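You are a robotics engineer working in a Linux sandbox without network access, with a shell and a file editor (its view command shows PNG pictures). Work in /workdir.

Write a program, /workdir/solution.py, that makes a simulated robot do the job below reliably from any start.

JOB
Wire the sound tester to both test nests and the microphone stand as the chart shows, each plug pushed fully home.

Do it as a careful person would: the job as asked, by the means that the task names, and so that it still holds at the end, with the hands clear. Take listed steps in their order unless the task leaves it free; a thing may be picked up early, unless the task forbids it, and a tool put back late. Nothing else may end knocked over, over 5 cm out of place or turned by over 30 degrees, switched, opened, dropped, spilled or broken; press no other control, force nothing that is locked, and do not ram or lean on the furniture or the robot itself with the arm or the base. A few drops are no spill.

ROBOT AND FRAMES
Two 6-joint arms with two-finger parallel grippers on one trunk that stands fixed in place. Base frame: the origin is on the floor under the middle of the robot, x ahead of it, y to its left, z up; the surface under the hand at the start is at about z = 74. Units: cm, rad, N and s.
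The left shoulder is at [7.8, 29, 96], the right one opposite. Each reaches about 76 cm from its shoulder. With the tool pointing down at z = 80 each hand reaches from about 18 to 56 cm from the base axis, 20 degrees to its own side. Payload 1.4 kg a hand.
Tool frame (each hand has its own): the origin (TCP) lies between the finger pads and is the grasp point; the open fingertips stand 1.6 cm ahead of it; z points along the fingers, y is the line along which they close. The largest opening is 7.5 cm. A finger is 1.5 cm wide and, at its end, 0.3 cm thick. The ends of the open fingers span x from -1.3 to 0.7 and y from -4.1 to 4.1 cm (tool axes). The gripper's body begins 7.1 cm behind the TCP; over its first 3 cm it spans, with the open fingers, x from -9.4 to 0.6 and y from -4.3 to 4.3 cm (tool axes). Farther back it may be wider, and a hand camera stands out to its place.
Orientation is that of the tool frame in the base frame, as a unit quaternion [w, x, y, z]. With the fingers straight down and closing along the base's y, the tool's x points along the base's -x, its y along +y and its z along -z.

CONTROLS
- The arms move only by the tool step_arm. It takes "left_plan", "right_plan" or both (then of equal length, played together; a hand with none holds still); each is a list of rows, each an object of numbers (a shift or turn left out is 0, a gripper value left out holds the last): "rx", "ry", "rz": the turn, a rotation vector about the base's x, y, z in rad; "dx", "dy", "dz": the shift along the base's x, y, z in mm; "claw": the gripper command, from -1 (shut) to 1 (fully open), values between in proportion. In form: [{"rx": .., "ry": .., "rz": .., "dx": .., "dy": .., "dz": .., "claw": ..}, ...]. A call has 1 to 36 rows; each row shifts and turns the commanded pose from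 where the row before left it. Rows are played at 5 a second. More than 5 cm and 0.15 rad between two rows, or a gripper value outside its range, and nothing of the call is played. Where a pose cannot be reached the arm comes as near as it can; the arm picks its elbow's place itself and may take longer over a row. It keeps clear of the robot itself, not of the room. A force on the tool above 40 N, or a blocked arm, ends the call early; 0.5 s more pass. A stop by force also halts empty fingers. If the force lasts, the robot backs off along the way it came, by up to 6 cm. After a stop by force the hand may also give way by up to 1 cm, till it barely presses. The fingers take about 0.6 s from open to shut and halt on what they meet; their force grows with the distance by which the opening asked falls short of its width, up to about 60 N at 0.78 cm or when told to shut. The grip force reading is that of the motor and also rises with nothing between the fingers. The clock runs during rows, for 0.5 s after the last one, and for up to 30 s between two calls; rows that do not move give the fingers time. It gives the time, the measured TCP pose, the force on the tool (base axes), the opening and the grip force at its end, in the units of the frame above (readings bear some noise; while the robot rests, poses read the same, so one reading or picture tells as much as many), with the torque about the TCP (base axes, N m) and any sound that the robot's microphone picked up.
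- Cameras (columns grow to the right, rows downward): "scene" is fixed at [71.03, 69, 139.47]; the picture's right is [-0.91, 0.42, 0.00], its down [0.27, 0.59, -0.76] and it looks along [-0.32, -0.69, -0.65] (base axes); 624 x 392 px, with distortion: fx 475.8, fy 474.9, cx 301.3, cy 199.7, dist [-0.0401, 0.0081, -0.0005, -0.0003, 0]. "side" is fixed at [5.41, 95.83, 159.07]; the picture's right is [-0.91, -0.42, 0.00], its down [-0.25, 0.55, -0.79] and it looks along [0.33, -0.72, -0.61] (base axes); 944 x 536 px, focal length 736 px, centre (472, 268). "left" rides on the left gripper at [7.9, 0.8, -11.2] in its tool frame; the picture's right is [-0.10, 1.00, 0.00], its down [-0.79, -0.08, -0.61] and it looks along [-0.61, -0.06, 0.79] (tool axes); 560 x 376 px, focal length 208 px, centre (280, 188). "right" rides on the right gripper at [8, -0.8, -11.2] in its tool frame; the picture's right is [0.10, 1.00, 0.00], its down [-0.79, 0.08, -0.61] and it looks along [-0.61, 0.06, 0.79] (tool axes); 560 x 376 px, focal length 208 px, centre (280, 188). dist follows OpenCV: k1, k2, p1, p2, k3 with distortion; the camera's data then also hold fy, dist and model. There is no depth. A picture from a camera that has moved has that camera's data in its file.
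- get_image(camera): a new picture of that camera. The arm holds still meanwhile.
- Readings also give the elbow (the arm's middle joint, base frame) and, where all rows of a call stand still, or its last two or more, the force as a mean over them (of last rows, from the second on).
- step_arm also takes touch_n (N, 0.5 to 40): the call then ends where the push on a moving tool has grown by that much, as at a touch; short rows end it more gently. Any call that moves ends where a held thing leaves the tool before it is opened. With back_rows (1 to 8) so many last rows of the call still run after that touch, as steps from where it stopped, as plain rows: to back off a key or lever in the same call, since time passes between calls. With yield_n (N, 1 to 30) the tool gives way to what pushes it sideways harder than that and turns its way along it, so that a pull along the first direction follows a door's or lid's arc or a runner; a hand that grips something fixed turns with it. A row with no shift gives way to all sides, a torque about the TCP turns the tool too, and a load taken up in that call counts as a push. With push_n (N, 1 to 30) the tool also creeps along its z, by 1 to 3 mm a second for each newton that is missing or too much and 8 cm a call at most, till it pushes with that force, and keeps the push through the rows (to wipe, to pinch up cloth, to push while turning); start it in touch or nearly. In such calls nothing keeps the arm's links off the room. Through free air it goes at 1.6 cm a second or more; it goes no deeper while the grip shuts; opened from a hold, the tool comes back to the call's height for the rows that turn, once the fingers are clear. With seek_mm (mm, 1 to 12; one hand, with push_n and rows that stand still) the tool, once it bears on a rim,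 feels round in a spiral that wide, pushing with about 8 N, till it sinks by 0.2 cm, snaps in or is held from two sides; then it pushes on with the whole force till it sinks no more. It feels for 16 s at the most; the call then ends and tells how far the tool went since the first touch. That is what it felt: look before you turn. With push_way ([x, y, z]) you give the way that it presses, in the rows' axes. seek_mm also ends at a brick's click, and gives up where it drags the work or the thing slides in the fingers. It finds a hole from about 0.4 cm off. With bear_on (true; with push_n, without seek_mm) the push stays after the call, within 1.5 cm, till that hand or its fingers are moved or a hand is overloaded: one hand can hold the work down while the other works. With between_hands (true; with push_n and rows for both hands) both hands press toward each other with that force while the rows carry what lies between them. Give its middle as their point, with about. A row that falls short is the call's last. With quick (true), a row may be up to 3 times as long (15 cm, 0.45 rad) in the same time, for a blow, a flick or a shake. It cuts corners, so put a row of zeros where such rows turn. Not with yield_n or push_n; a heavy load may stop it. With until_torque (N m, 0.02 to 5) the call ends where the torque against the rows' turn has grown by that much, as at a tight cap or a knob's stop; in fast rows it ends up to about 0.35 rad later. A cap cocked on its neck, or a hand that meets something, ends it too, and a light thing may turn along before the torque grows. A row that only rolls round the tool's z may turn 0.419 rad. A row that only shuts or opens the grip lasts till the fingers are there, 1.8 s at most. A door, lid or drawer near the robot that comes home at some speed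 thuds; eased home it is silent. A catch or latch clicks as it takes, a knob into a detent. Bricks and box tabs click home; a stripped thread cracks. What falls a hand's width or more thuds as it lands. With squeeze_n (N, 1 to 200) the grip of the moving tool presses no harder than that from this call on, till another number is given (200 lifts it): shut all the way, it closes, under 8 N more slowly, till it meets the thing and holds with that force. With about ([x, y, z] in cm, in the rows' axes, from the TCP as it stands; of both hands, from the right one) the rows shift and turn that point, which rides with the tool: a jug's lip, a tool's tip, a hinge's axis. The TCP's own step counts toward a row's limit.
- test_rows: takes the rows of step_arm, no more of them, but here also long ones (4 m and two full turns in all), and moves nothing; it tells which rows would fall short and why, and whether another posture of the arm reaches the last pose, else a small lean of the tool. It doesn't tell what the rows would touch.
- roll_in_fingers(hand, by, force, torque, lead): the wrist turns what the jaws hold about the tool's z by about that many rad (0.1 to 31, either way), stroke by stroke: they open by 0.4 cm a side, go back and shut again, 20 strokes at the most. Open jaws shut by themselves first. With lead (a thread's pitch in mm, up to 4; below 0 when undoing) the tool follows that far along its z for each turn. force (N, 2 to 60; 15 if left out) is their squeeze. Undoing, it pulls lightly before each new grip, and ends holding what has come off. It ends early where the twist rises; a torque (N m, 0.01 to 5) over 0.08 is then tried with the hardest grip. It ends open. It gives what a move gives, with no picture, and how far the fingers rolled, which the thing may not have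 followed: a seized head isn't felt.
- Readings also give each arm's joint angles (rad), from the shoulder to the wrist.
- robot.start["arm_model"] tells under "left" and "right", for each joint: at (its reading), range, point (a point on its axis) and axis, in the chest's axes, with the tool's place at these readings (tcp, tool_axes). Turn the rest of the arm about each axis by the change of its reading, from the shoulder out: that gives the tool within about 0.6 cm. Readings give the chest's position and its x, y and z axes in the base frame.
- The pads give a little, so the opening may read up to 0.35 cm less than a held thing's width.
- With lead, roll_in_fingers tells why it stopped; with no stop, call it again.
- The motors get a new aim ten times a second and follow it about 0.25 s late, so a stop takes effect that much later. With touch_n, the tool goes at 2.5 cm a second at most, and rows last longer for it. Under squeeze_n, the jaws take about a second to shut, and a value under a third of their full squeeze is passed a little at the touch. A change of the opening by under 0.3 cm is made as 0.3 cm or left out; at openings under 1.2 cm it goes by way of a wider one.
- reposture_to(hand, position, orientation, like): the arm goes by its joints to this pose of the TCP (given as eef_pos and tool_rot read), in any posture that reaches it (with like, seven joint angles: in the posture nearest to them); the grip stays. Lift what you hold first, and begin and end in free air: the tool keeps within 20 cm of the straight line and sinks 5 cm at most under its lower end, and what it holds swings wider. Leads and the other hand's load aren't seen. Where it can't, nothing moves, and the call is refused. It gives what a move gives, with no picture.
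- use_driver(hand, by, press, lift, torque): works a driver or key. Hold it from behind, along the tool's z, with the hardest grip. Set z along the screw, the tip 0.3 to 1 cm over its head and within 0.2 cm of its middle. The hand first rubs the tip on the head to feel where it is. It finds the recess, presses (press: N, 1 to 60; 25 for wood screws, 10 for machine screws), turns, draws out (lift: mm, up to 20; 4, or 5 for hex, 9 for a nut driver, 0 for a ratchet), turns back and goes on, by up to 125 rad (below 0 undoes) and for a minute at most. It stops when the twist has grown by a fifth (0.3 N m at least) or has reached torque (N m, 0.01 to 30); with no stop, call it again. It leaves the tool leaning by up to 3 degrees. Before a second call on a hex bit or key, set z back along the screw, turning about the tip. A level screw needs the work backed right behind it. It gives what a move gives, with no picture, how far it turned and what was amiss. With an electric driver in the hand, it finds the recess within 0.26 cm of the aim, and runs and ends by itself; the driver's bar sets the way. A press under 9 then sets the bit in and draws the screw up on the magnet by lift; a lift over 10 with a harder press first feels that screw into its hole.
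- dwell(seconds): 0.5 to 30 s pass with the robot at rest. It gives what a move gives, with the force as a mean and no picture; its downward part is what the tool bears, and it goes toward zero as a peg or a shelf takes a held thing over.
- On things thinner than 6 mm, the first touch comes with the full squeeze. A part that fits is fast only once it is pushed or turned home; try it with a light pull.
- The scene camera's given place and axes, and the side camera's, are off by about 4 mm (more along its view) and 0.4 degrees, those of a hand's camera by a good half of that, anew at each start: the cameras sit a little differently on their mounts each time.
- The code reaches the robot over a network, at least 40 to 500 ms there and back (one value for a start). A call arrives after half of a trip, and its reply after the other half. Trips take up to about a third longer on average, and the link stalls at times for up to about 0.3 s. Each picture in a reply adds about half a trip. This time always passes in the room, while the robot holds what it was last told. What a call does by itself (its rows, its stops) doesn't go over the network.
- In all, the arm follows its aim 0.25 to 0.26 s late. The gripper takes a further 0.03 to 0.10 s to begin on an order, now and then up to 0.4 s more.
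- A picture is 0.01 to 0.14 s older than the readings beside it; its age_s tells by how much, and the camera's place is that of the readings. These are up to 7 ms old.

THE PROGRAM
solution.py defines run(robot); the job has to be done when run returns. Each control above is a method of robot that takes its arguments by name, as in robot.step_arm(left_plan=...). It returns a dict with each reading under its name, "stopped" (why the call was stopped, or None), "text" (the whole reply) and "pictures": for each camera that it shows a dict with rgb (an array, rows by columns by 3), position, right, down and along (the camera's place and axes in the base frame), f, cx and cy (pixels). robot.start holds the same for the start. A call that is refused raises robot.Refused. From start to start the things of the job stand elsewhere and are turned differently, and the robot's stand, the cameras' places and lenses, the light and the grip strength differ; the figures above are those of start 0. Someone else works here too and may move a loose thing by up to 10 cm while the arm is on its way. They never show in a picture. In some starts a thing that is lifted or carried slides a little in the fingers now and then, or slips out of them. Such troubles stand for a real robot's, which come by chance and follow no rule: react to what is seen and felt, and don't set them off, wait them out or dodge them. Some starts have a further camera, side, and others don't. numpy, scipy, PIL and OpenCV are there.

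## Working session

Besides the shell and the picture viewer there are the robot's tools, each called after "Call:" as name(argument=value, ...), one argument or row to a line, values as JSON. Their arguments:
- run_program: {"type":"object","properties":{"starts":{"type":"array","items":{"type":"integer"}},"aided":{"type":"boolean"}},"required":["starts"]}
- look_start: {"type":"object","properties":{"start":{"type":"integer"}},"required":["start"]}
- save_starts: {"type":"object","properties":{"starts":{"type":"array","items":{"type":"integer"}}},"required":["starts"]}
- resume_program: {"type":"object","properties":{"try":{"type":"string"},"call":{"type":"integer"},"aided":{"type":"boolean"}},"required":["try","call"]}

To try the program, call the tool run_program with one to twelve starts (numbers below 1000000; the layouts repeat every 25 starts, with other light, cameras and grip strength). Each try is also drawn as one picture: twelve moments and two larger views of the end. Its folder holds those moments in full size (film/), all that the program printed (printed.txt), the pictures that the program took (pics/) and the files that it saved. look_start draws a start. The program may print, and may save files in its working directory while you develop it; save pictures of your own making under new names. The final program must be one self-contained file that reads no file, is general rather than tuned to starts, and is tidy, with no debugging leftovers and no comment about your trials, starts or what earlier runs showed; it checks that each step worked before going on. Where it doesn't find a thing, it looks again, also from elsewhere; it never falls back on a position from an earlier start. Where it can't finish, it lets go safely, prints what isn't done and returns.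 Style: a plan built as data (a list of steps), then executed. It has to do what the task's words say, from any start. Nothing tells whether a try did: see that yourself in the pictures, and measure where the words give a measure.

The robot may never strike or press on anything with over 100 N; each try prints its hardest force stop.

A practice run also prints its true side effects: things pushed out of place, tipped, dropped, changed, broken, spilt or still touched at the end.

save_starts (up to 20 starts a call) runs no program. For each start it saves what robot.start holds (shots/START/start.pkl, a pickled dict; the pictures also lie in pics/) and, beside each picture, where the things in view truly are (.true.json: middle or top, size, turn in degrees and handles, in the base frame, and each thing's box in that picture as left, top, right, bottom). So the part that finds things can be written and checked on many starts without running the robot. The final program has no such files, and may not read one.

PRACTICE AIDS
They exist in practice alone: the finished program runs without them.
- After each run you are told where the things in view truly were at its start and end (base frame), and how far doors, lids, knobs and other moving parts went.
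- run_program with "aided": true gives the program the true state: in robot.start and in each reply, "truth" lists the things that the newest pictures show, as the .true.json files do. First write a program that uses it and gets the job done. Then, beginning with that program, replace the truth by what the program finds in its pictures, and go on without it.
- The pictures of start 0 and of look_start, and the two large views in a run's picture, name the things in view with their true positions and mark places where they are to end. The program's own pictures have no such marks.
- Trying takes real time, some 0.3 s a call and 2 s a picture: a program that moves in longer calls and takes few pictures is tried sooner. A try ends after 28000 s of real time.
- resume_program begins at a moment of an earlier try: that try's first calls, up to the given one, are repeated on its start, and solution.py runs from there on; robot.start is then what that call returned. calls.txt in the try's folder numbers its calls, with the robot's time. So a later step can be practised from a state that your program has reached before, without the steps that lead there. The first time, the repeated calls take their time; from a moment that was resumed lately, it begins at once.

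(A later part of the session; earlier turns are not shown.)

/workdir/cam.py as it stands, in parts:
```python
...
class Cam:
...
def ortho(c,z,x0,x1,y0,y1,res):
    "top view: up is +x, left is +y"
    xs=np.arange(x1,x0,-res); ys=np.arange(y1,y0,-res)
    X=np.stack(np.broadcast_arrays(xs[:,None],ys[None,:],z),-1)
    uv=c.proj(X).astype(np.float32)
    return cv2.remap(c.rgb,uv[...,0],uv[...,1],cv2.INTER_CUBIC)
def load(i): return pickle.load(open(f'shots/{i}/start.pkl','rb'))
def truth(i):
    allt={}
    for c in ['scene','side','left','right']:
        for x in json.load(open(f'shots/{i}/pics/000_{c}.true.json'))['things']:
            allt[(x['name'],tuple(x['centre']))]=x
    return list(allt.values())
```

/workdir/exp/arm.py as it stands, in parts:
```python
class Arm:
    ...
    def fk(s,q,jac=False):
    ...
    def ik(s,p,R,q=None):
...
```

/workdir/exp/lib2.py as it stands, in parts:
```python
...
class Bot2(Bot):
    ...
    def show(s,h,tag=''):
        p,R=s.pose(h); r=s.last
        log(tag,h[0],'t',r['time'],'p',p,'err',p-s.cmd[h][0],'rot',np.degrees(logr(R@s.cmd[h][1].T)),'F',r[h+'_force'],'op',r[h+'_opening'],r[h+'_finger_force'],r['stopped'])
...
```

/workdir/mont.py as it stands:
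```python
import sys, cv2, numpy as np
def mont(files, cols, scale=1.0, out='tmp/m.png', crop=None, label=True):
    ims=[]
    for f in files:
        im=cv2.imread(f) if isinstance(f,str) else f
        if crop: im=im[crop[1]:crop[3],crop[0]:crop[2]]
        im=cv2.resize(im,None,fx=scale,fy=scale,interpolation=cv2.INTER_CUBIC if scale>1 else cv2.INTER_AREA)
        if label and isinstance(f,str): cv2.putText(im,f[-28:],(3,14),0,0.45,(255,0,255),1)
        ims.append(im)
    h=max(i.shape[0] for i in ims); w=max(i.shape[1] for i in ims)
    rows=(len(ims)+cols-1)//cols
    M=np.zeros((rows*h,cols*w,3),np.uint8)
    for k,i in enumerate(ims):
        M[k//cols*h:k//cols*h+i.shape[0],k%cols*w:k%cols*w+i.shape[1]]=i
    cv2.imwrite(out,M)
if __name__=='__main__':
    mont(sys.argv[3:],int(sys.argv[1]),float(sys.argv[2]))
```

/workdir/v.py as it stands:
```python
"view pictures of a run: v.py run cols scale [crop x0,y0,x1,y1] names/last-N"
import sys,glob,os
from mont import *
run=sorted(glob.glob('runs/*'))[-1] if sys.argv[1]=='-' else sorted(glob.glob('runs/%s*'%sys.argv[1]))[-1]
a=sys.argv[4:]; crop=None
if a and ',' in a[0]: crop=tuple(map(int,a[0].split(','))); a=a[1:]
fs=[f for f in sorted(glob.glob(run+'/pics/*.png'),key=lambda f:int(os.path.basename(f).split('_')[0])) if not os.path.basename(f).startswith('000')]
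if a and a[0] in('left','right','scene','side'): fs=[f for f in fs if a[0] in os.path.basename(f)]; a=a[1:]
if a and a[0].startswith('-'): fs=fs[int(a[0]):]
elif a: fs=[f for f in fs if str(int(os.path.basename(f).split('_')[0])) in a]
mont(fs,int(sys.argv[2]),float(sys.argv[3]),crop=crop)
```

```bash
cd /workdir; cat $(ls -d runs/* | tail -1)/out.txt | sed "s/'name': 'white plug', //; s/'box.*//; s/ err [^F]*F/ F/"
```

```text
===== (0, 0) plain
{'centre': [52.2, 10.2, 83.0], 'size': [1.2, 1.2, 5.4], 'yaw': -85.0, 'tilt': 4, 'foot_top_z': [80.2, 85.7]}
fine left 5 [ 0.05 -0.03  0.13] [-0.06 -0.15  0.1 ] g [  0.77  20.43   7.68 -13.13  -2.23   3.77]
{'centre': [53.2, 10.5, 81.5], 'size': [1.2, 1.2, 5.4], 'yaw': -85.0, 'tilt': 4, 'foot_top_z': [78.7, 84.2]}
fine left 5 [0.08 0.02 0.09] [ 0.1  -0.15  0.06] g [  0.77  20.43   7.16 -10.08  -2.23   3.77]
{'centre': [53.0, 10.6, 81.3], 'size': [1.2, 1.2, 5.4], 'yaw': -85.0, 'tilt': 4, 'foot_top_z': [78.6, 84.1]}
 l t 48.0 p [52.56 10.95 80.9 ] F [-3.3, 1.2, 2.5] op 1.07 59.8 None
 l t 49.2 p [52.64 11.02 80.67] F [-5.0, 2.3, 4.4] op 1.07 59.6 None
 l t 50.4 p [52.61 11.   80.33] F [-6.9, 2.7, 7.5] op 1.07 60.1 None
 l t 51.7 p [52.65 11.01 80.23] F [-11.2, 2.2, 10.6] op 1.07 60.4 None
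 l t 52.9 p [52.64 10.94 80.03] F [-15.5, 3.6, 14.0] op 1.07 59.9 None
 l t 54.1 p [52.62 10.93 79.56] F [-15.4, 3.1, 15.0] op 1.07 59.8 None
 l t 55.4 p [52.63 10.9  79.53] F [-19.9, 4.1, 20.3] op 1.07 60.1 None
 l t 56.6 p [52.63 10.88 79.49] F [-25.0, 4.8, 23.5] op 1.07 59.8 None
{'centre': [53.0, 10.5, 80.1], 'size': [1.2, 1.2, 5.4], 'yaw': -83.0, 'tilt': 1, 'foot_top_z': [77.4, 82.8]}
up l t 57.8 p [52.63 10.87 79.52] F [-20.6, 3.1, 19.4] op 1.07 59.2 None
up l t 58.8 p [52.62 10.87 79.57] F [-14.9, 1.7, 11.9] op 1.07 60.2 None
up l t 59.8 p [52.63 10.89 79.63] F [-5.9, 0.8, 5.1] op 1.07 60.2 None
up l t 60.9 p [52.64 10.98 79.68] F [-0.8, -0.1, -1.1] op 1.07 60.0 None
up l t 61.9 p [52.65 11.01 79.76] F [4.0, -1.1, -7.9] op 1.07 60.1 None
up l t 63.0 p [52.6  10.99 79.84] F [7.3, -1.8, -10.3] op 1.07 59.6 None
up l t 64.0 p [52.54 10.89 79.94] F [13.1, -4.4, -16.7] op 1.07 60.3 None
up l t 65.0 p [52.48 10.86 80.01] F [17.1, -5.3, -21.0] op 1.07 60.1 None
up l t 66.0 p [52.48 10.86 80.07] F [21.4, -6.7, -25.0] op 1.07 59.8 None
up l t 67.0 p [52.34 10.88 80.21] F [25.7, -7.6, -29.0] op 1.07 59.9 None
up l t 68.0 p [52.35 10.89 80.01] F [6.8, -2.8, -5.0] op 1.07 60.2 stopped in row 2 (left hand): the force on the tool passed its limit at 40 N (the readings are from after the stop); the commanded pose is now the measured one
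up l t 69.2 p [52.36 10.9  80.  ] F [7.2, -2.6, -7.8] op 1.07 59.8 None
===== (0.3, 0) plain
{'centre': [53.0, 10.6, 80.2], 'size': [1.2, 1.2, 5.4], 'yaw': -82.0, 'tilt': 3, 'foot_top_z': [77.4, 82.9]}
fine left 5 [-0.17  0.04 -1.2 ] [ 0.75  1.13 -0.64] g [ -10.2  -103.81   53.21  -15.66  -23.23   63.92]
{'centre': [53.0, 10.6, 80.1], 'size': [1.2, 1.2, 5.4], 'yaw': -81.0, 'tilt': 3, 'foot_top_z': [77.4, 82.9]}
fine left 5 [-0.35  0.13 -1.01] [-0.03  1.54 -0.41] g [  -0.17 -171.38   53.21  -19.76   31.35   66.61]
{'centre': [53.0, 10.6, 80.1], 'size': [1.2, 1.2, 5.4], 'yaw': -79.0, 'tilt': 3, 'foot_top_z': [77.4, 82.9]}
 l t 83.8 p [52.43 10.87 80.08] F [24.2, -7.6, -27.2] op 1.07 59.8 None
 l t 85.1 p [52.43 10.87 80.06] F [22.6, -7.7, -23.7] op 1.07 59.7 None
 l t 86.3 p [52.42 10.87 80.05] F [22.0, -8.0, -22.2] op 1.07 59.8 None
 l t 87.5 p [52.41 10.87 80.03] F [22.1, -8.2, -21.7] op 1.07 60.4 None
 l t 88.8 p [52.4  10.87 80.01] F [22.2, -7.2, -20.4] op 1.07 59.7 None
 l t 90.0 p [52.42 10.85 79.98] F [16.8, -6.2, -16.1] op 1.07 60.3 None
 l t 91.2 p [52.43 10.84 79.94] F [13.0, -4.0, -10.2] op 1.11 59.9 None
 l t 92.4 p [52.42 10.83 79.91] F [10.5, -4.8, -6.6] op 1.11 60.2 None
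{'centre': [52.9, 10.6, 80.2], 'size': [1.2, 1.2, 5.4], 'yaw': -80.0, 'tilt': 3, 'foot_top_z': [77.4, 82.9]}
up l t 93.6 p [52.44 10.83 79.93] F [10.7, -3.4, -10.1] op 1.11 60.5 None
up l t 94.6 p [52.44 10.83 79.96] F [12.3, -5.4, -12.6] op 1.11 60.0 None
up l t 95.7 p [52.41 10.83 79.99] F [19.6, -6.5, -19.7] op 1.11 59.9 None
up l t 96.7 p [52.45 10.84 80.06] F [22.9, -7.7, -25.2] op 1.07 60.0 None
up l t 98.0 p [52.41 10.85 79.94] F [7.5, -2.4, -6.2] op 1.07 59.6 stopped in row 2 (left hand): the force on the tool passed its limit at 40 N (the readings are from after the stop); the commanded pose is now the measured one
up l t 99.0 p [52.4  10.87 79.91] F [9.0, -3.4, -7.0] op 1.07 59.6 None
up l t 100.0 p [52.42 10.9  79.95] F [9.7, -3.0, -11.0] op 1.07 59.7 None
up l t 101.1 p [52.43 10.87 80.01] F [15.1, -4.7, -17.7] op 1.07 60.1 None
up l t 102.1 p [52.41 10.87 80.08] F [19.5, -5.9, -21.3] op 1.07 60.2 None
up l t 103.1 p [52.38 10.88 80.17] F [24.3, -7.7, -26.3] op 1.07 60.2 None
===== (0.3, 0) seek
{'centre': [53.0, 10.6, 80.2], 'size': [1.2, 1.2, 5.4], 'yaw': -79.0, 'tilt': 2, 'foot_top_z': [77.5, 82.9]}
fine left 5 [-0.38  0.08 -1.17] [-0.13  1.38 -0.47] g [  22.34 -250.07   42.26  -21.06  129.91   77.  ]
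{'centre': [52.9, 10.6, 80.2], 'size': [1.2, 1.2, 5.4], 'yaw': -80.0, 'tilt': 3, 'foot_top_z': [77.5, 83.0]}
fine left 5 [-0.36  0.06 -1.17] [ 0.03  1.38 -0.77] g [  32.78 -323.29   28.24  -16.2   201.73   84.82]
{'centre': [52.9, 10.6, 80.2], 'size': [1.2, 1.2, 5.4], 'yaw': -80.0, 'tilt': 3, 'foot_top_z': [77.5, 83.0]}
 l t 117.5 p [52.31 10.83 79.99] F [18.5, -6.4, -12.8] op 1.07 59.9 None
 l t 135.7 p [52.48 11.   79.24] F [0.6, -1.4, 9.0] op 1.15 59.9 None
['time: 135.7', "left joints allow a turn about the tool's z of: [2.443, -1.745]", 'the left tool went since the first touch: [0.01, 0.04, -0.24]', 'stops so far: 4, the hardest at 46 N']
{'centre': [53.0, 10.6, 80.2], 'size': [1.2, 1.2, 5.4], 'yaw': -95.0, 'tilt': 3, 'foot_top_z': [77.5, 82.9]}
up l t 136.9 p [52.49 11.02 79.29] F [4.7, -2.3, 3.4] op 1.15 60.1 None
up l t 138.0 p [52.47 11.02 79.37] F [11.9, -4.1, -3.3] op 1.15 60.4 None
up l t 139.0 p [52.3  10.92 79.39] F [18.5, -5.9, -7.8] op 1.11 60.1 None
up l t 140.1 p [52.1  10.99 79.39] F [24.5, -8.4, -12.3] op 1.11 59.9 None
up l t 141.1 p [52.03 10.99 79.47] F [29.9, -9.3, -17.5] op 1.11 60.0 None
up l t 142.1 p [52.16 10.82 79.74] F [10.3, -2.9, -4.7] op 1.11 60.2 stopped in row 2 (left hand): the force on the tool passed its limit at 41 N (the readings are from after the stop); the commanded pose is now the measured one
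up l t 143.2 p [52.2  10.86 79.75] F [10.5, -4.3, -6.4] op 1.11 60.0 None
up l t 144.2 p [52.21 10.88 79.82] F [15.0, -5.0, -12.7] op 1.11 59.7 None
up l t 145.2 p [52.18 10.87 79.9 ] F [21.3, -6.7, -16.9] op 1.07 60.1 None
up l t 146.2 p [52.14 10.88 80.  ] F [26.3, -8.9, -22.2] op 1.07 60.0 None
up l t 147.4 p [52.09 10.89 79.94] F [8.2, -2.2, -4.8] op 1.07 59.8 stopped in row 2 (left hand): the force on the tool passed its limit at 40 N (the readings are from after the stop); the commanded pose is now the measured one
up l t 148.4 p [52.09 10.9  79.94] F [10.3, -3.7, -7.3] op 1.07 60.3 None
===== (-0.3, 0.2) seek
{'centre': [52.9, 10.6, 80.2], 'size': [1.2, 1.2, 5.4], 'yaw': -98.0, 'tilt': 3, 'foot_top_z': [77.5, 83.0]}
fine left 5 [-0.04 -0.13 -0.78] [-1.16  0.61 -0.51] g [  69.34 -410.53  -18.35  157.39  330.11   40.61]
{'centre': [52.9, 10.6, 80.2], 'size': [1.2, 1.2, 5.4], 'yaw': -97.0, 'tilt': 3, 'foot_top_z': [77.5, 83.0]}
fine left 5 [-0.01 -0.14 -0.98] [-1.46  0.61 -0.68] g [  98.46 -510.8   -14.92  245.39  436.75    0.44]
{'centre': [52.9, 10.5, 80.2], 'size': [1.2, 1.2, 5.4], 'yaw': -98.0, 'tilt': 3, 'foot_top_z': [77.5, 83.0]}
 l t 162.5 p [51.62 10.83 80.34] F [23.3, -6.4, -18.4] op 1.04 60.2 None
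 l t 176.5 p [51.11 10.83 78.89] F [-0.8, 0.4, -0.9] op 0.0 46.1 stopped in row 10 (left hand): the force on the tool passed its limit at 45 N (the readings are from after the stop); the commanded pose is now the measured one
['time: 176.5', "left joints allow a turn about the tool's z of: [2.443, -1.745]", 'the left tool went since the first touch: [-1.0, -0.06, -1.03]', 'stops so far: 9, the hardest at 46 N', 'stopped in row 10 (left hand): the force on the tool passed its limit at 45 N (the readings are from after the stop); the commanded pose is now the measured one']
{'centre': [53.0, 10.5, 80.2], 'size': [1.2, 1.2, 5.4], 'yaw': -99.0, 'tilt': 1, 'foot_top_z': [77.5, 82.9]}
up l t 177.7 p [51.19 10.81 79.4 ] F [-0.8, -0.6, -2.5] op 0.0 46.0 None
up l t 178.8 p [51.36 10.7  80.63] F [0.8, -0.5, -3.0] op 0.0 45.9 None
```

```bash
cd /workdir; cat > a2.py <<'E'
from cam import *; from kin import *
np.set_printoptions(precision=2,suppress=True,linewidth=200)
SY=np.array([24.6,19.4,9,4.5,0,-4.5,-9,-19.4,-24.6,-34]); col='wrrwwryrwy'
obs={k:[] for k in range(10)}
for i in range(28):
    d=load(i); t=[x for x in truth(i) if 'speaker' in x['name']][0]['centre']
    y0=t[1]-22 if t[1]>5 else t[1]+22; O=np.array([t[0]-10.8,y0,0])
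    for cn in ['scene','side']:
        c=Cam(d['pictures'][cn])
        for k in [1,2,5,6,9]:
            S=O+[0,SY[k],78.4]; o=ortho(c,78.4,S[0]-3,S[0]+3,S[1]-3,S[1]+3,.05).astype(float)+5
            R,G,B=o[...,0],o[...,1],o[...,2]
            m=(R>1.5*G)&(R>1.3*B) if col[k]=='r' else (R>1.6*B)&(G>1.5*B)&(G>.7*R)
            n,l,st,ce=cv2.connectedComponentsWithStats(m.astype(np.uint8))
            for j in range(1,n):
                if 38<st[j,2]<56 and 38<st[j,3]<56 and st[j,4]>1200:
                    X=np.array([S[0]+3-.05*ce[j,1],S[1]+3-.05*ce[j,0],78.4]); r=X-c.p
                    obs[k].append((c.p-O,r/np.linalg.norm(r)))
for k,v in obs.items():
    if v:
        A=sum(np.eye(3)-np.outer(r,r) for p,r in v); b=sum((np.eye(3)-np.outer(r,r))@p for p,r in v); print(k,len(v),np.linalg.solve(A,b))
log=pickle.load(open('runs/007_start0/log.pkl','rb')); d=load(0); A=Arm(d['arm_model']['left'],np.array(d['chest position']))
X=[];Y=[]
for tag,r,cmd in log:
    if r['time']>67.5: break
    if tag!='move': continue
    q=np.array(r['left_joint angles'])[[0,1,3,4,5,6]]; qc,e=A.ik(*cmd['left'],q); J=A.fk(q,True)[2].copy(); J[:3]/=100
    X.append(qc-q); Y.append(-J.T@np.r_[r['left_force'],r['left_ft_torque']])
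X=np.array(X);Y=np.array(Y)
for j in range(6): print(j,np.polyfit(X[:,j],Y[:,j],1),X[:,j].min(),X[:,j].max())
E
python3 a2.py
```

```text
1 36 [ 0.02 19.27 78.35]
2 46 [ 0.02  8.88 78.99]
5 52 [-0.01 -4.56 78.9 ]
6 49 [-0.02 -9.1  78.9 ]
9 28 [ -0.13 -34.44  78.52]
0 [93.2  0.1] -0.02323078901871778 0.012771684254755833
1 [65.12 -1.05] -0.13548363170655353 0.11099215168821153
2 [66.65 -1.09] -0.007164985097573684 0.025260335846410964
3 [ 2.94 -0.12] -0.0789781767459331 0.04204621194023045
4 [11.75  0.04] -0.07222533646876705 0.0517663674978337
5 [6.73 0.02] -0.006673165717831442 0.02977069889131767
```

```bash
cd /workdir; python3 v.py 003 2 1.7 0,0,560,230 right 9 12 15 19 22 25; ls runs/003_start0/pics/*right.png | tr '\n' ' ' | sed 's/runs.003_start0.pics.//g'
```

```text
000_right.png 004_right.png 005_right.png 009_right.png 012_right.png 015_right.png 019_right.png 023_right.png 026_right.png 030_right.png 033_right.png 037_right.png 041_right.png 044_right.png 048_right.png 
```

View /workdir/tmp/m.png

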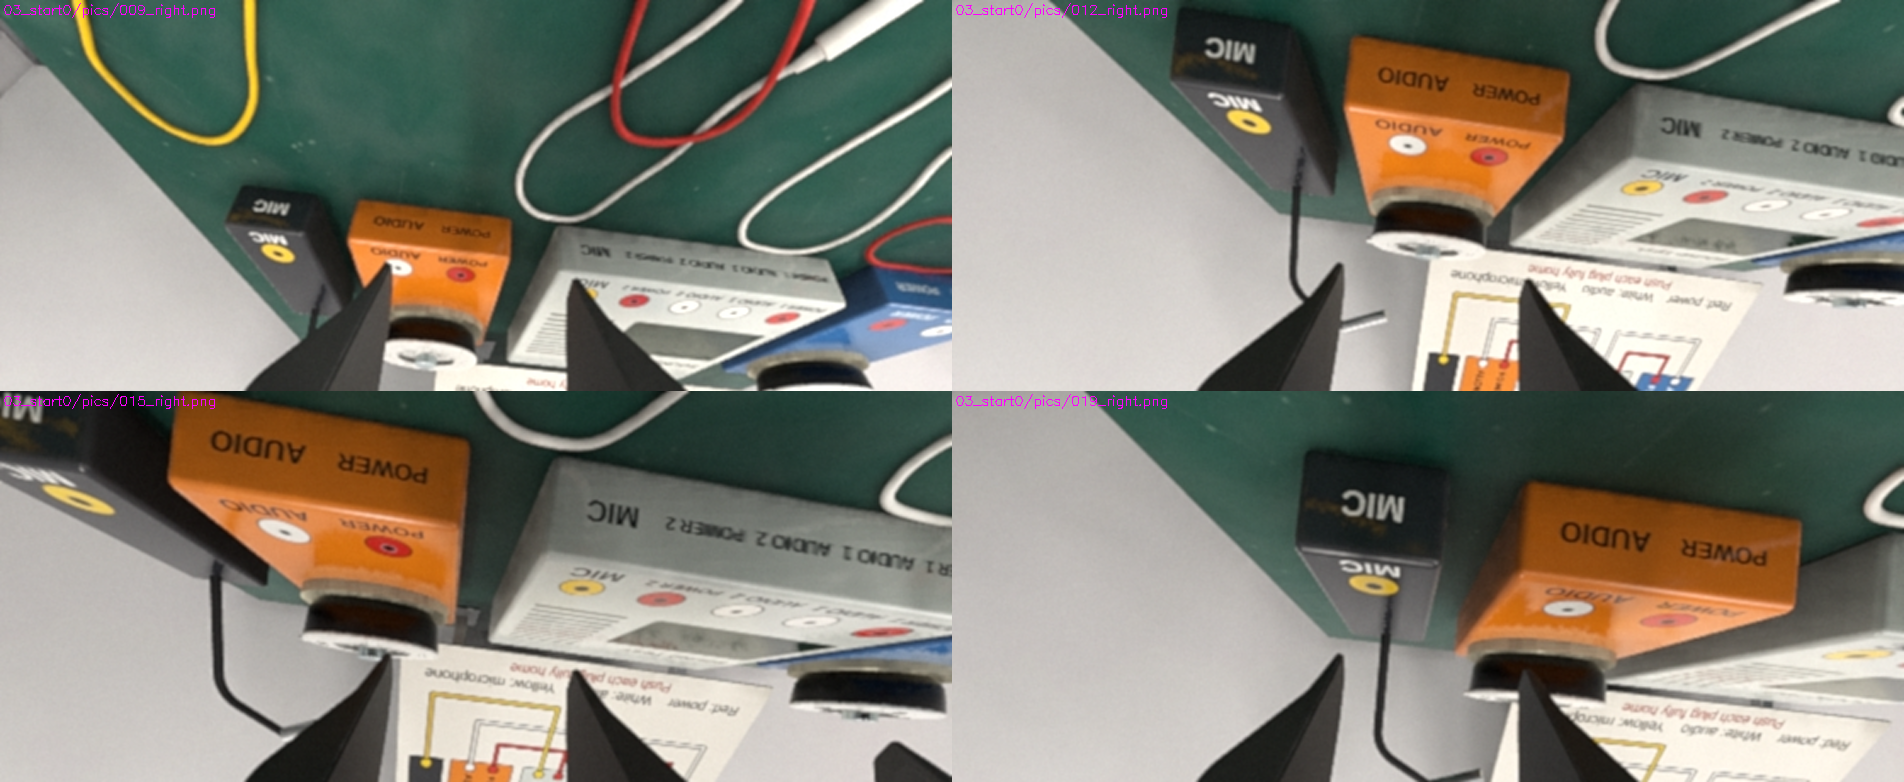

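```bash
cd /workdir; mkdir -p src; cat > src/10_base.py <<'E'
import heapq
from dataclasses import dataclass, field

import cv2
import numpy as np
from scipy import ndimage
from scipy.spatial.transform import Rotation

HANDS = ("left", "right")
UP = np.array([0.0, 0.0, 1.0])


def turn(vector):
    return Rotation.from_rotvec(vector).as_matrix()


def turn_between(start, end):
    return Rotation.from_matrix(end @ start.T).as_rotvec()


def unit(v):
    return v / np.maximum(np.linalg.norm(v, axis=-1, keepdims=True), 1e-9)


def wrap(angle):
    return (angle + np.pi) % (2 * np.pi) - np.pi


def heading(angle):
    return np.array([np.cos(angle), np.sin(angle), 0.0])


def tool_axes(yaw, pitch):
    """Fingers down, leant forward by pitch, then turned about the vertical by yaw."""
    return turn([0, 0, yaw]) @ turn([0, -pitch, 0]) @ np.diag([-1.0, 1.0, -1.0])


E
cat > src/20_view.py <<'E'
# ---------------------------------------------------------------- pictures

class View:
    """A picture with its camera; the columns of R are right, down and along."""

    def __init__(self, data):
        self.p = np.array(data["position"], float)
        self.R = Rotation.from_matrix(np.array([data["right"], data["down"], data["along"]]).T).as_matrix()
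        self.K = np.array([[data["f"], 0, data["cx"] - 0.5], [0, data.get("fy", data["f"]), data["cy"] - 0.5],
                           [0, 0, 1.0]])
        self.dist = np.array(data.get("dist", np.zeros(5)), float)
        self.rgb = np.asarray(data["rgb"], np.float32)
        self.lab = cv2.cvtColor(self.rgb / 255, cv2.COLOR_RGB2Lab)
        self.free = np.ones(self.rgb.shape[:2], np.float32)

    def project(self, points, p=None, R=None):
        local = (points - (self.p if p is None else p)) @ (self.R if R is None else R)
        depth = np.maximum(local[..., 2], 1e-3)
        x, y = np.clip(local[..., 0] / depth, -3, 3), np.clip(local[..., 1] / depth, -3, 3)
        k1, k2, p1, p2, k3 = self.dist
        r = np.minimum(x * x + y * y, 1.0)
        gain = 1 + r * (k1 + r * (k2 + r * k3))
        x, y = x * gain + 2 * p1 * x * y + p2 * (r + 2 * x * x), y * gain + p1 * (r + 2 * y * y) + 2 * p2 * x * y
        return np.stack([x * self.K[0, 0] + self.K[0, 2], y * self.K[1, 1] + self.K[1, 2]], -1)

    def rays(self, pixels):
        flat = cv2.undistortPoints(np.reshape(pixels, (-1, 1, 2)).astype(float), self.K, self.dist)[:, 0]
        return unit(np.c_[flat, np.ones(len(flat))] @ self.R.T).reshape(np.shape(pixels)[:-1] + (3,))

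    def sees(self, points):
        return sample(self.free, self.project(points)) > 0.99


def sample(image, pixels):
    """Interpolated values at pixels of any shape; zero outside the image."""
    flat = np.reshape(pixels, (-1, 2)).astype(np.float32)
    padded = np.pad(flat, ((0, 1024 - len(flat) % 1024), (0, 0))).reshape(-1, 1024, 2)
    values = cv2.remap(image, padded, None, cv2.INTER_LINEAR)
    return values.reshape((-1,) + image.shape[2:])[:len(flat)].reshape(np.shape(pixels)[:-1] + image.shape[2:])


def across(view, points, tangents):
    """Pixels of points on edges, and the edges' normals in the picture."""
    pixels = view.project(points)
    along = unit(view.project(points + 0.05 * tangents) - pixels)
    return pixels, np.stack([along[:, 1], -along[:, 0]], -1)


def find_edges(view, pixels, normals, reach, contrast=None, spread=1.5):
    """Offset along each normal to the likeliest edge, and a weight for it.

    contrast is the expected direction of the colour step, or zero where it is unknown."""
    steps = np.arange(-reach - 1, reach + 1.01, 0.5)
    side = np.stack([-normals[:, 1], normals[:, 0]], -1)
    places = pixels[:, None] + steps[None, :, None] * normals[:, None]
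    profile = np.mean([sample(view.lab, places + t * side[:, None]) for t in np.linspace(-spread, spread, 5)], 0)
    slope = ndimage.gaussian_filter1d(profile, 1.4, axis=1, order=1, mode="nearest") * 2
    strength = np.linalg.norm(slope, axis=2)
    if contrast is not None:
        strength = np.where(contrast.any(1)[:, None], np.einsum("nsc,nc->ns", slope, contrast), strength)
    peak = np.zeros(strength.shape, bool)
    peak[:, 2:-2] = (strength[:, 2:-2] >= strength[:, 1:-3]) & (strength[:, 2:-2] > strength[:, 3:-1])
    merit = np.where(peak, np.sqrt(np.maximum(strength, 0)) * np.exp(-0.7 * (steps / reach) ** 2), 0)
    best, rows = np.clip(merit.argmax(1), 1, len(steps) - 2), np.arange(len(pixels))
    a, b, c = (strength[rows, best + i] for i in (-1, 0, 1))
    offset = steps[best] + np.clip(0.25 * (a - c) / np.minimum(a - 2 * b + c, -1e-6), -0.5, 0.5)
    clear = (sample(view.free, places[:, [0, -1]]) > 0.99).all(1)
    return offset, np.clip((b - 1.0) / 4.0, 0, 1) * (merit.max(1) > 0) * clear


def fit_edges(place, start, prior, information, pixels, normals, weights, scale):
    """Robust least squares for the parameters with which place() puts its pixels on the found edges."""
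    x = start.copy()
    for _ in range(5):
        now = place(x)
        error = ((now - pixels) * normals).sum(1)
        jacobian = np.stack([((place(x + d) - now) * normals).sum(1) for d in 1e-4 * np.eye(len(x))], 1) / 1e-4
        w = weights / (1 + (error / scale) ** 2) ** 2
        normal = (jacobian.T * w) @ jacobian + information
        x = x - np.linalg.solve(normal, (jacobian.T * w) @ error + information @ (x - prior))
    return x, normal, ((place(x) - pixels) * normals).sum(1)


def tint(rgb):
    """Colour apart from brightness, and a little of the brightness."""
    total = rgb.sum(-1) + 40
    return np.stack([(rgb[..., 0] - rgb[..., 1]) / total, (rgb[..., 2] - (rgb[..., 0] + rgb[..., 1]) / 2) / total,
                     0.1 * np.log(total)], -1).astype(np.float32)


E
cat > src/30_station.py <<'E'
# ---------------------------------------------------------------- the station

# Build of the station in cm. Origin: on the bench under the tester's middle socket.
BODIES = {  # lowest corner, highest corner, colour
    "nest 1": ((-3.0, 16.0, 0.0), (16.0, 28.0, 4.4), (55, 95, 160)),
    "tester": ((-3.0, -12.0, 0.0), (19.0, 12.0, 5.0), (180, 185, 182)),
    "nest 2": ((-3.0, -28.0, 0.0), (16.0, -16.0, 4.4), (215, 120, 40)),
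    "stand": ((-3.0, -37.4, 0.0), (11.5, -31.4, 4.4), (55, 55, 60)),
}
SPEAKERS = [((6.3, y - 5.3, 4.4), (15.3, y + 5.3, 9.0)) for y in (22.0, -22.0)]
SOCKETS = {  # body, place along the row, colour
    "nest 1 AUDIO": ("nest 1", 24.6, "white"), "nest 1 POWER": ("nest 1", 19.4, "red"),
    "tester POWER 1": ("tester", 9.0, "red"), "tester AUDIO 1": ("tester", 4.5, "white"),
    "tester AUDIO 2": ("tester", 0.0, "white"), "tester POWER 2": ("tester", -4.5, "red"),
    "tester MIC": ("tester", -9.0, "yellow"), "nest 2 POWER": ("nest 2", -19.4, "red"),
    "nest 2 AUDIO": ("nest 2", -24.6, "white"), "stand MIC": ("stand", -34.4, "yellow"),
}
RING_RADIUS = 1.15
PAINT = {"red": (190, 55, 55), "white": (225, 225, 222), "yellow": (220, 185, 50), "bench": (40, 85, 72)}


def socket_place(name):
    body, y, _ = SOCKETS[name]
    return np.array([0.0, y, BODIES[body][1][2]])


def cast(origin, rays):
    """Distance to, and colour of, what each ray meets on the bare station; NaN colour where unknown."""
    rays = np.where(np.abs(rays) < 1e-9, 1e-9, rays)
    distance = np.where(rays[..., 2] < 0, -origin[2] / rays[..., 2], 1e3)
    spot = origin + rays * distance[..., None]
    on_bench = (np.abs(spot[..., 0] + 6) < 26) & (np.abs(spot[..., 1] + 3) < 37)
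    colour = np.where(on_bench[..., None], PAINT["bench"], np.nan)
    for low, high, paint in list(BODIES.values()) + [(*s, (np.nan,) * 3) for s in SPEAKERS]:
        a, b = (low - origin) / rays, (high - origin) / rays
        enter = np.minimum(a, b)
        near = enter.max(-1)
        hit = (near < np.maximum(a, b).min(-1)) & (near > 0) & (near < distance)
        distance = np.where(hit, near, distance)
        colour[hit] = np.where(enter[hit].argmax(-1) == 2, 1.0, 0.7)[:, None] * paint
    spot = origin + rays * distance[..., None]
    for name, (_, _, paint) in SOCKETS.items():
        colour[np.linalg.norm(spot - socket_place(name), axis=-1) < RING_RADIUS] = PAINT[paint]
    return distance, colour


def station_edges():
    """Points along the bodies' edges and the sockets' rings, their tangents, and which are on rings."""
    points, tangents = [], []
    for low, high, _ in BODIES.values():
        corners = np.array([low, high])
        for axis, step in enumerate((0.8, 0.6, 0.4)):
            u, v = (axis + 1) % 3, (axis + 2) % 3
            for i, j in np.ndindex(2, 2):
                for t in np.arange(low[axis] + 0.5, high[axis] - 0.4, step):
                    point = np.zeros(3)
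                    point[[axis, u, v]] = t, corners[i, u], corners[j, v]
                    points.append(point)
                    tangents.append(np.eye(3)[axis])
    straight = len(points)
    for name in SOCKETS:
        for angle in np.arange(20) * np.pi / 10:
            points.append(socket_place(name) + RING_RADIUS * heading(angle))
            tangents.append(heading(angle + np.pi / 2))
    return np.array(points), np.array(tangents), np.arange(len(points)) >= straight


def visible_edges(view):
    """The station's edges in sight, with the colour step that each should show."""
    points, tangents, ring = station_edges()
    rays = points - view.p
    keep = view.sees(points) & (cast(view.p, unit(rays))[0] > np.linalg.norm(rays, axis=1) - 0.3)
    points, tangents, ring = points[keep], tangents[keep], ring[keep]
    if len(points) < 20:
        return None
    pixels, normals = across(view, points, tangents)
    sides = np.stack([cast(view.p, view.rays(pixels + s * normals))[1] for s in (-1.0, 1.0)])
    lab = cv2.cvtColor(np.nan_to_num(sides).astype(np.float32) / 255, cv2.COLOR_RGB2Lab)
    step = lab[1] - lab[0]
    telling = ~np.isnan(sides).any((0, 2)) & (np.linalg.norm(step[:, 1:], axis=1) + 0.5 * abs(step[:, 0]) > 20)
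    return points, tangents, ring, unit(step) * telling[:, None]


def aim_by_colour(view, reach):
    """Turn the camera so that the station's painted areas fall where the picture has them."""
    size = np.array(view.free.shape[::-1]) // 2
    margin = reach // 2
    grid = np.stack(np.meshgrid(*(np.arange(-margin, n + margin) * 2 + 0.5 for n in size)), -1)
    model = tint(cast(view.p, view.rays(grid))[1])
    known = (~np.isnan(model[..., 0])).astype(np.float32)
    free = (cv2.resize(view.free, size, interpolation=cv2.INTER_AREA) > 0.99).astype(np.float32)
    seen = tint(cv2.resize(view.rgb, size, interpolation=cv2.INTER_AREA))
    best = (-np.inf, None)
    for roll in np.arange(-2, 3) * reach * 0.0015:
        spin = cv2.getRotationMatrix2D(tuple(view.K[:2, 2] / 2 + margin), np.degrees(roll), 1)
        a, mask = (cv2.warpAffine(m, spin, known.shape[::-1]) for m in (np.nan_to_num(model), known))
        score = masked_match(a, mask, seen, free)
        row, column = np.unravel_index(score.argmax(), score.shape)
        if score.max() > best[0]:
            best = (score.max(), np.array([-(row - margin) * 2 / view.K[0, 0], (column - margin) * 2 / view.K[0, 0], roll]))
    view.R = view.R @ turn(best[1])
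    return best[0]


def masked_match(large, large_mask, small, small_mask):
    """Normalised correlation of two masked colour images at each place of the small one in the large."""
    def slide(a, b):
        return cv2.matchTemplate(np.float32(a), np.float32(b), cv2.TM_CCORR)
    count = np.maximum(slide(large_mask, small_mask), 1)
    cross = spread_a = spread_b = 0
    for c in range(3):
        a, b = large[..., c] * large_mask, small[..., c] * small_mask
        sum_a, sum_b = slide(a, small_mask), slide(large_mask, b)
        cross = cross + slide(a, b) - sum_a * sum_b / count
        spread_a = spread_a + slide(a * large[..., c], small_mask) - sum_a ** 2 / count
        spread_b = spread_b + slide(large_mask, b * small[..., c]) - sum_b ** 2 / count
    return cross / np.sqrt(np.maximum(spread_a, 1) * np.maximum(spread_b, 1))


def register(view, pivot, shift_sd, turn_sd, reaches, prior_pose=None):
    """Fit the camera's pose to the station's edges. Gives the share of edges found and the fit's information."""
    p0, R0 = prior_pose or (view.p, view.R)
    start_turn = turn_between(R0, view.R)
    x = np.r_[view.p - pivot - turn(start_turn) @ (p0 - pivot), start_turn]
    prior = np.diag(np.repeat([shift_sd, turn_sd], 3) ** -2.0)

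    def pose(x):
        change = turn(x[3:])
        return pivot + x[:3] + change @ (p0 - pivot), change @ R0

    for reach in reaches:
        edges = visible_edges(view)
        if edges is None:
            return 0.0, np.zeros((6, 6))
        points, tangents, ring, contrast = edges
        pixels, normals = across(view, points, tangents)
        offset, weights = find_edges(view, pixels, normals, reach, contrast)
        x, normal, error = fit_edges(lambda x: view.project(points, *pose(x)), x, np.zeros(6), prior,
                                     pixels + offset[:, None] * normals, normals, weights * np.where(ring, 1.0, 0.4),
                                     0.35 * reach + 0.3)
        view.p, view.R = pose(x)
    return np.mean((np.abs(error) < 1.0) & (weights > 0)), normal - prior


E
cat > dev.py <<'E'
import glob, pickle, json, numpy as np
np.set_printoptions(precision=2,suppress=True,linewidth=220)
for _f in sorted(glob.glob('/workdir/src/*.py')): exec(compile(open(_f).read(),_f,'exec'))
from mont import mont
from cam import load, truth
def origin(i):
    t=[x for x in truth(i) if 'speaker' in x['name']][0]['centre']
    return np.array([t[0]-10.8,t[1]-22 if t[1]>5 else t[1]+22,74.])
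def draw(view,s=2,extra=None):
    im=cv2.resize(view.rgb[...,::-1].astype(np.uint8),None,fx=s,fy=s,interpolation=cv2.INTER_CUBIC)
    im[cv2.resize(view.free,None,fx=s,fy=s)<.5]//=2
    e=visible_edges(view)
    for P,col in (((e[0] if e else None),(255,0,255)),(extra,(0,255,0))):
        if P is not None:
            for u in view.project(P): cv2.circle(im,tuple(np.round(((u+.5)*s-.5)*8).astype(int).tolist()),7,col,-1,cv2.LINE_AA,3)
    return im
E
cat > a3.py <<'E'
from dev import *
import time
log=pickle.load(open('runs/003_start0/log.pkl','rb')); O=origin(0)
ims=[];V=[]
for tag,r,cmd in log:
    if tag=='pic':
        for n,d in r['pictures'].items():
            if n=='scene': continue
            v=View(d); v.p=v.p-O; t=time.time()
            cv2.fillPoly(v.free,[np.array([[222,150],[232,150],[238,250],[325,250],[325,150],[342,150],[455,255],[400,376],[160,376],[115,255]])],0)
            p0,R0=v.p.copy(),v.R.copy(); piv=np.array(r[n+'_eef_pos'])-O
            sc=aim_by_colour(v,28)
            q,I=register(v,piv,.7,.06,(8,5,3,2,2),(p0,R0))
            w=turn_between(R0,v.R); dp=v.p-piv-turn(w)@(p0-piv)
            print(n,'%.2f %.2f'%(sc,q),dp,np.degrees(w),'sd',np.sqrt(np.diag(np.linalg.inv(I+1e-6*np.eye(6))))*[1,1,1,57,57,57],'%.1fs'%(time.time()-t))
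            ims.append(draw(v,1.5)[:400]); V.append((n,v,q,r))
mont(ims[:12],2); pickle.dump(V,open('tmp/V.pkl','wb'))
E
python3 a3.py
```

```text
left 0.72 0.66 [ 0.22 -0.42  0.92] [ 0.04 -0.69  2.42] sd [0.19 0.09 0.18 0.14 0.55 0.14] 0.3s
right 0.59 0.59 [ 0.33 -0.45  0.1 ] [-0.38  1.48  0.95] sd [0.17 0.09 0.16 0.17 0.33 0.18] 0.3s
left 0.66 0.69 [-0.37 -0.51  1.16] [-1.9   0.69  1.68] sd [0.06 0.05 0.07 0.07 0.23 0.1 ] 0.3s
right 0.71 0.58 [-0.2  -0.79  0.1 ] [-1.87  1.93  0.2 ] sd [0.06 0.06 0.07 0.06 0.24 0.11] 0.3s
left 0.67 0.70 [-0.97 -0.49  0.65] [-2.75 -1.45  1.22] sd [0.05 0.05 0.03 0.08 0.14 0.14] 0.3s
right 0.88 0.53 [ 0.26 -0.49  0.01] [-1.86  4.55  0.19] sd [0.05 0.05 0.04 0.07 0.17 0.13] 0.3s
left 0.74 0.60 [-0.79 -0.31  0.91] [-3.22 -2.04  0.68] sd [0.04 0.04 0.02 0.05 0.12 0.13] 0.3s
right 0.88 0.66 [ 0.29 -0.9  -0.39] [-2.35  1.33  0.11] sd [0.03 0.03 0.02 0.05 0.13 0.11] 0.3s
left 0.51 0.66 [-0.58 -0.35  0.97] [-2.21 -2.3   1.16] sd [0.06 0.03 0.03 0.09 0.14 0.18] 0.3s
right 0.88 0.51 [-0.12 -0.48 -0.1 ] [-1.26  4.57  0.05] sd [0.06 0.03 0.03 0.09 0.16 0.21] 0.3s
left 0.41 0.74 [-0.15  0.26  0.78] [-0.37  0.34  1.42] sd [0.1  0.07 0.09 0.23 0.29 0.22] 0.3s
right 0.64 0.67 [ 0.51 -0.33  0.54] [-0.05  3.88  0.65] sd [0.09 0.06 0.08 0.18 0.3  0.18] 0.3s
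left 0.37 0.57 [-0.24  0.4   0.23] [-1.29 -2.12  2.93] sd [0.25 0.41 0.42 1.   0.91 0.59] 0.3s
right 0.71 0.63 [ 0.5  -0.37  0.38] [0.8  2.02 0.58] sd [0.13 0.13 0.22 0.43 0.51 0.23] 0.3s
left 0.71 0.51 [-0.25 -0.31  0.29] [-0.21 -2.62  1.5 ] sd [0.39 0.19 0.26 0.27 0.49 0.37] 0.3s
right 0.31 0.32 [-0.58 -0.39 -1.37] [-1.11  0.5  -2.1 ] sd [0.72 0.35 0.4  0.35 0.31 0.73] 0.3s
left 0.56 0.94 [-0.01 -0.1   0.03] [ 0.64 -1.66  1.39] sd [4.38 2.2  5.04 3.14 3.6  3.15] 0.3s
right 0.29 0.73 [-0.07 -0.26  0.09] [-0.97 -0.   -0.04] sd [0.89 1.5  1.59 1.48 4.05 1.74] 0.3s
left 0.49 0.68 [-0.03 -0.36  0.12] [ 0.85 -1.36  1.67] sd [0.15 0.2  0.33 0.32 0.69 0.39] 0.3s
right 0.68 0.42 [-0.24 -0.08  0.48] [-1.07  0.53 -0.07] sd [0.26 0.26 0.47 0.38 1.11 0.5 ] 0.3s
left 0.49 0.34 [-0.05  0.04  0.1 ] [-1.42 -6.13  2.71] sd [0.22 0.93 0.73 1.5  1.35 1.61] 0.3s
right 0.83 0.48 [ 0.59 -0.14  1.16] [-1.12  2.13 -0.74] sd [0.14 0.26 0.35 0.42 0.74 0.49] 0.3s
left 0.69 0.72 [ 0.02 -0.44  0.7 ] [-0.2  -2.67  1.58] sd [0.1  0.13 0.17 0.32 0.39 0.17] 0.3s
right 0.82 0.54 [0.3  0.36 0.03] [-2.67  2.82 -0.44] sd [0.16 0.15 0.26 0.36 0.69 0.22] 0.3s
left 0.73 0.67 [ 0.17 -0.36  0.77] [-0.1  -1.13  3.12] sd [0.18 0.08 0.2  0.14 0.58 0.15] 0.3s
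right 0.60 0.58 [ 0.31 -0.43  0.12] [-0.22  1.2   0.64] sd [0.17 0.09 0.16 0.16 0.38 0.18] 0.3s
```

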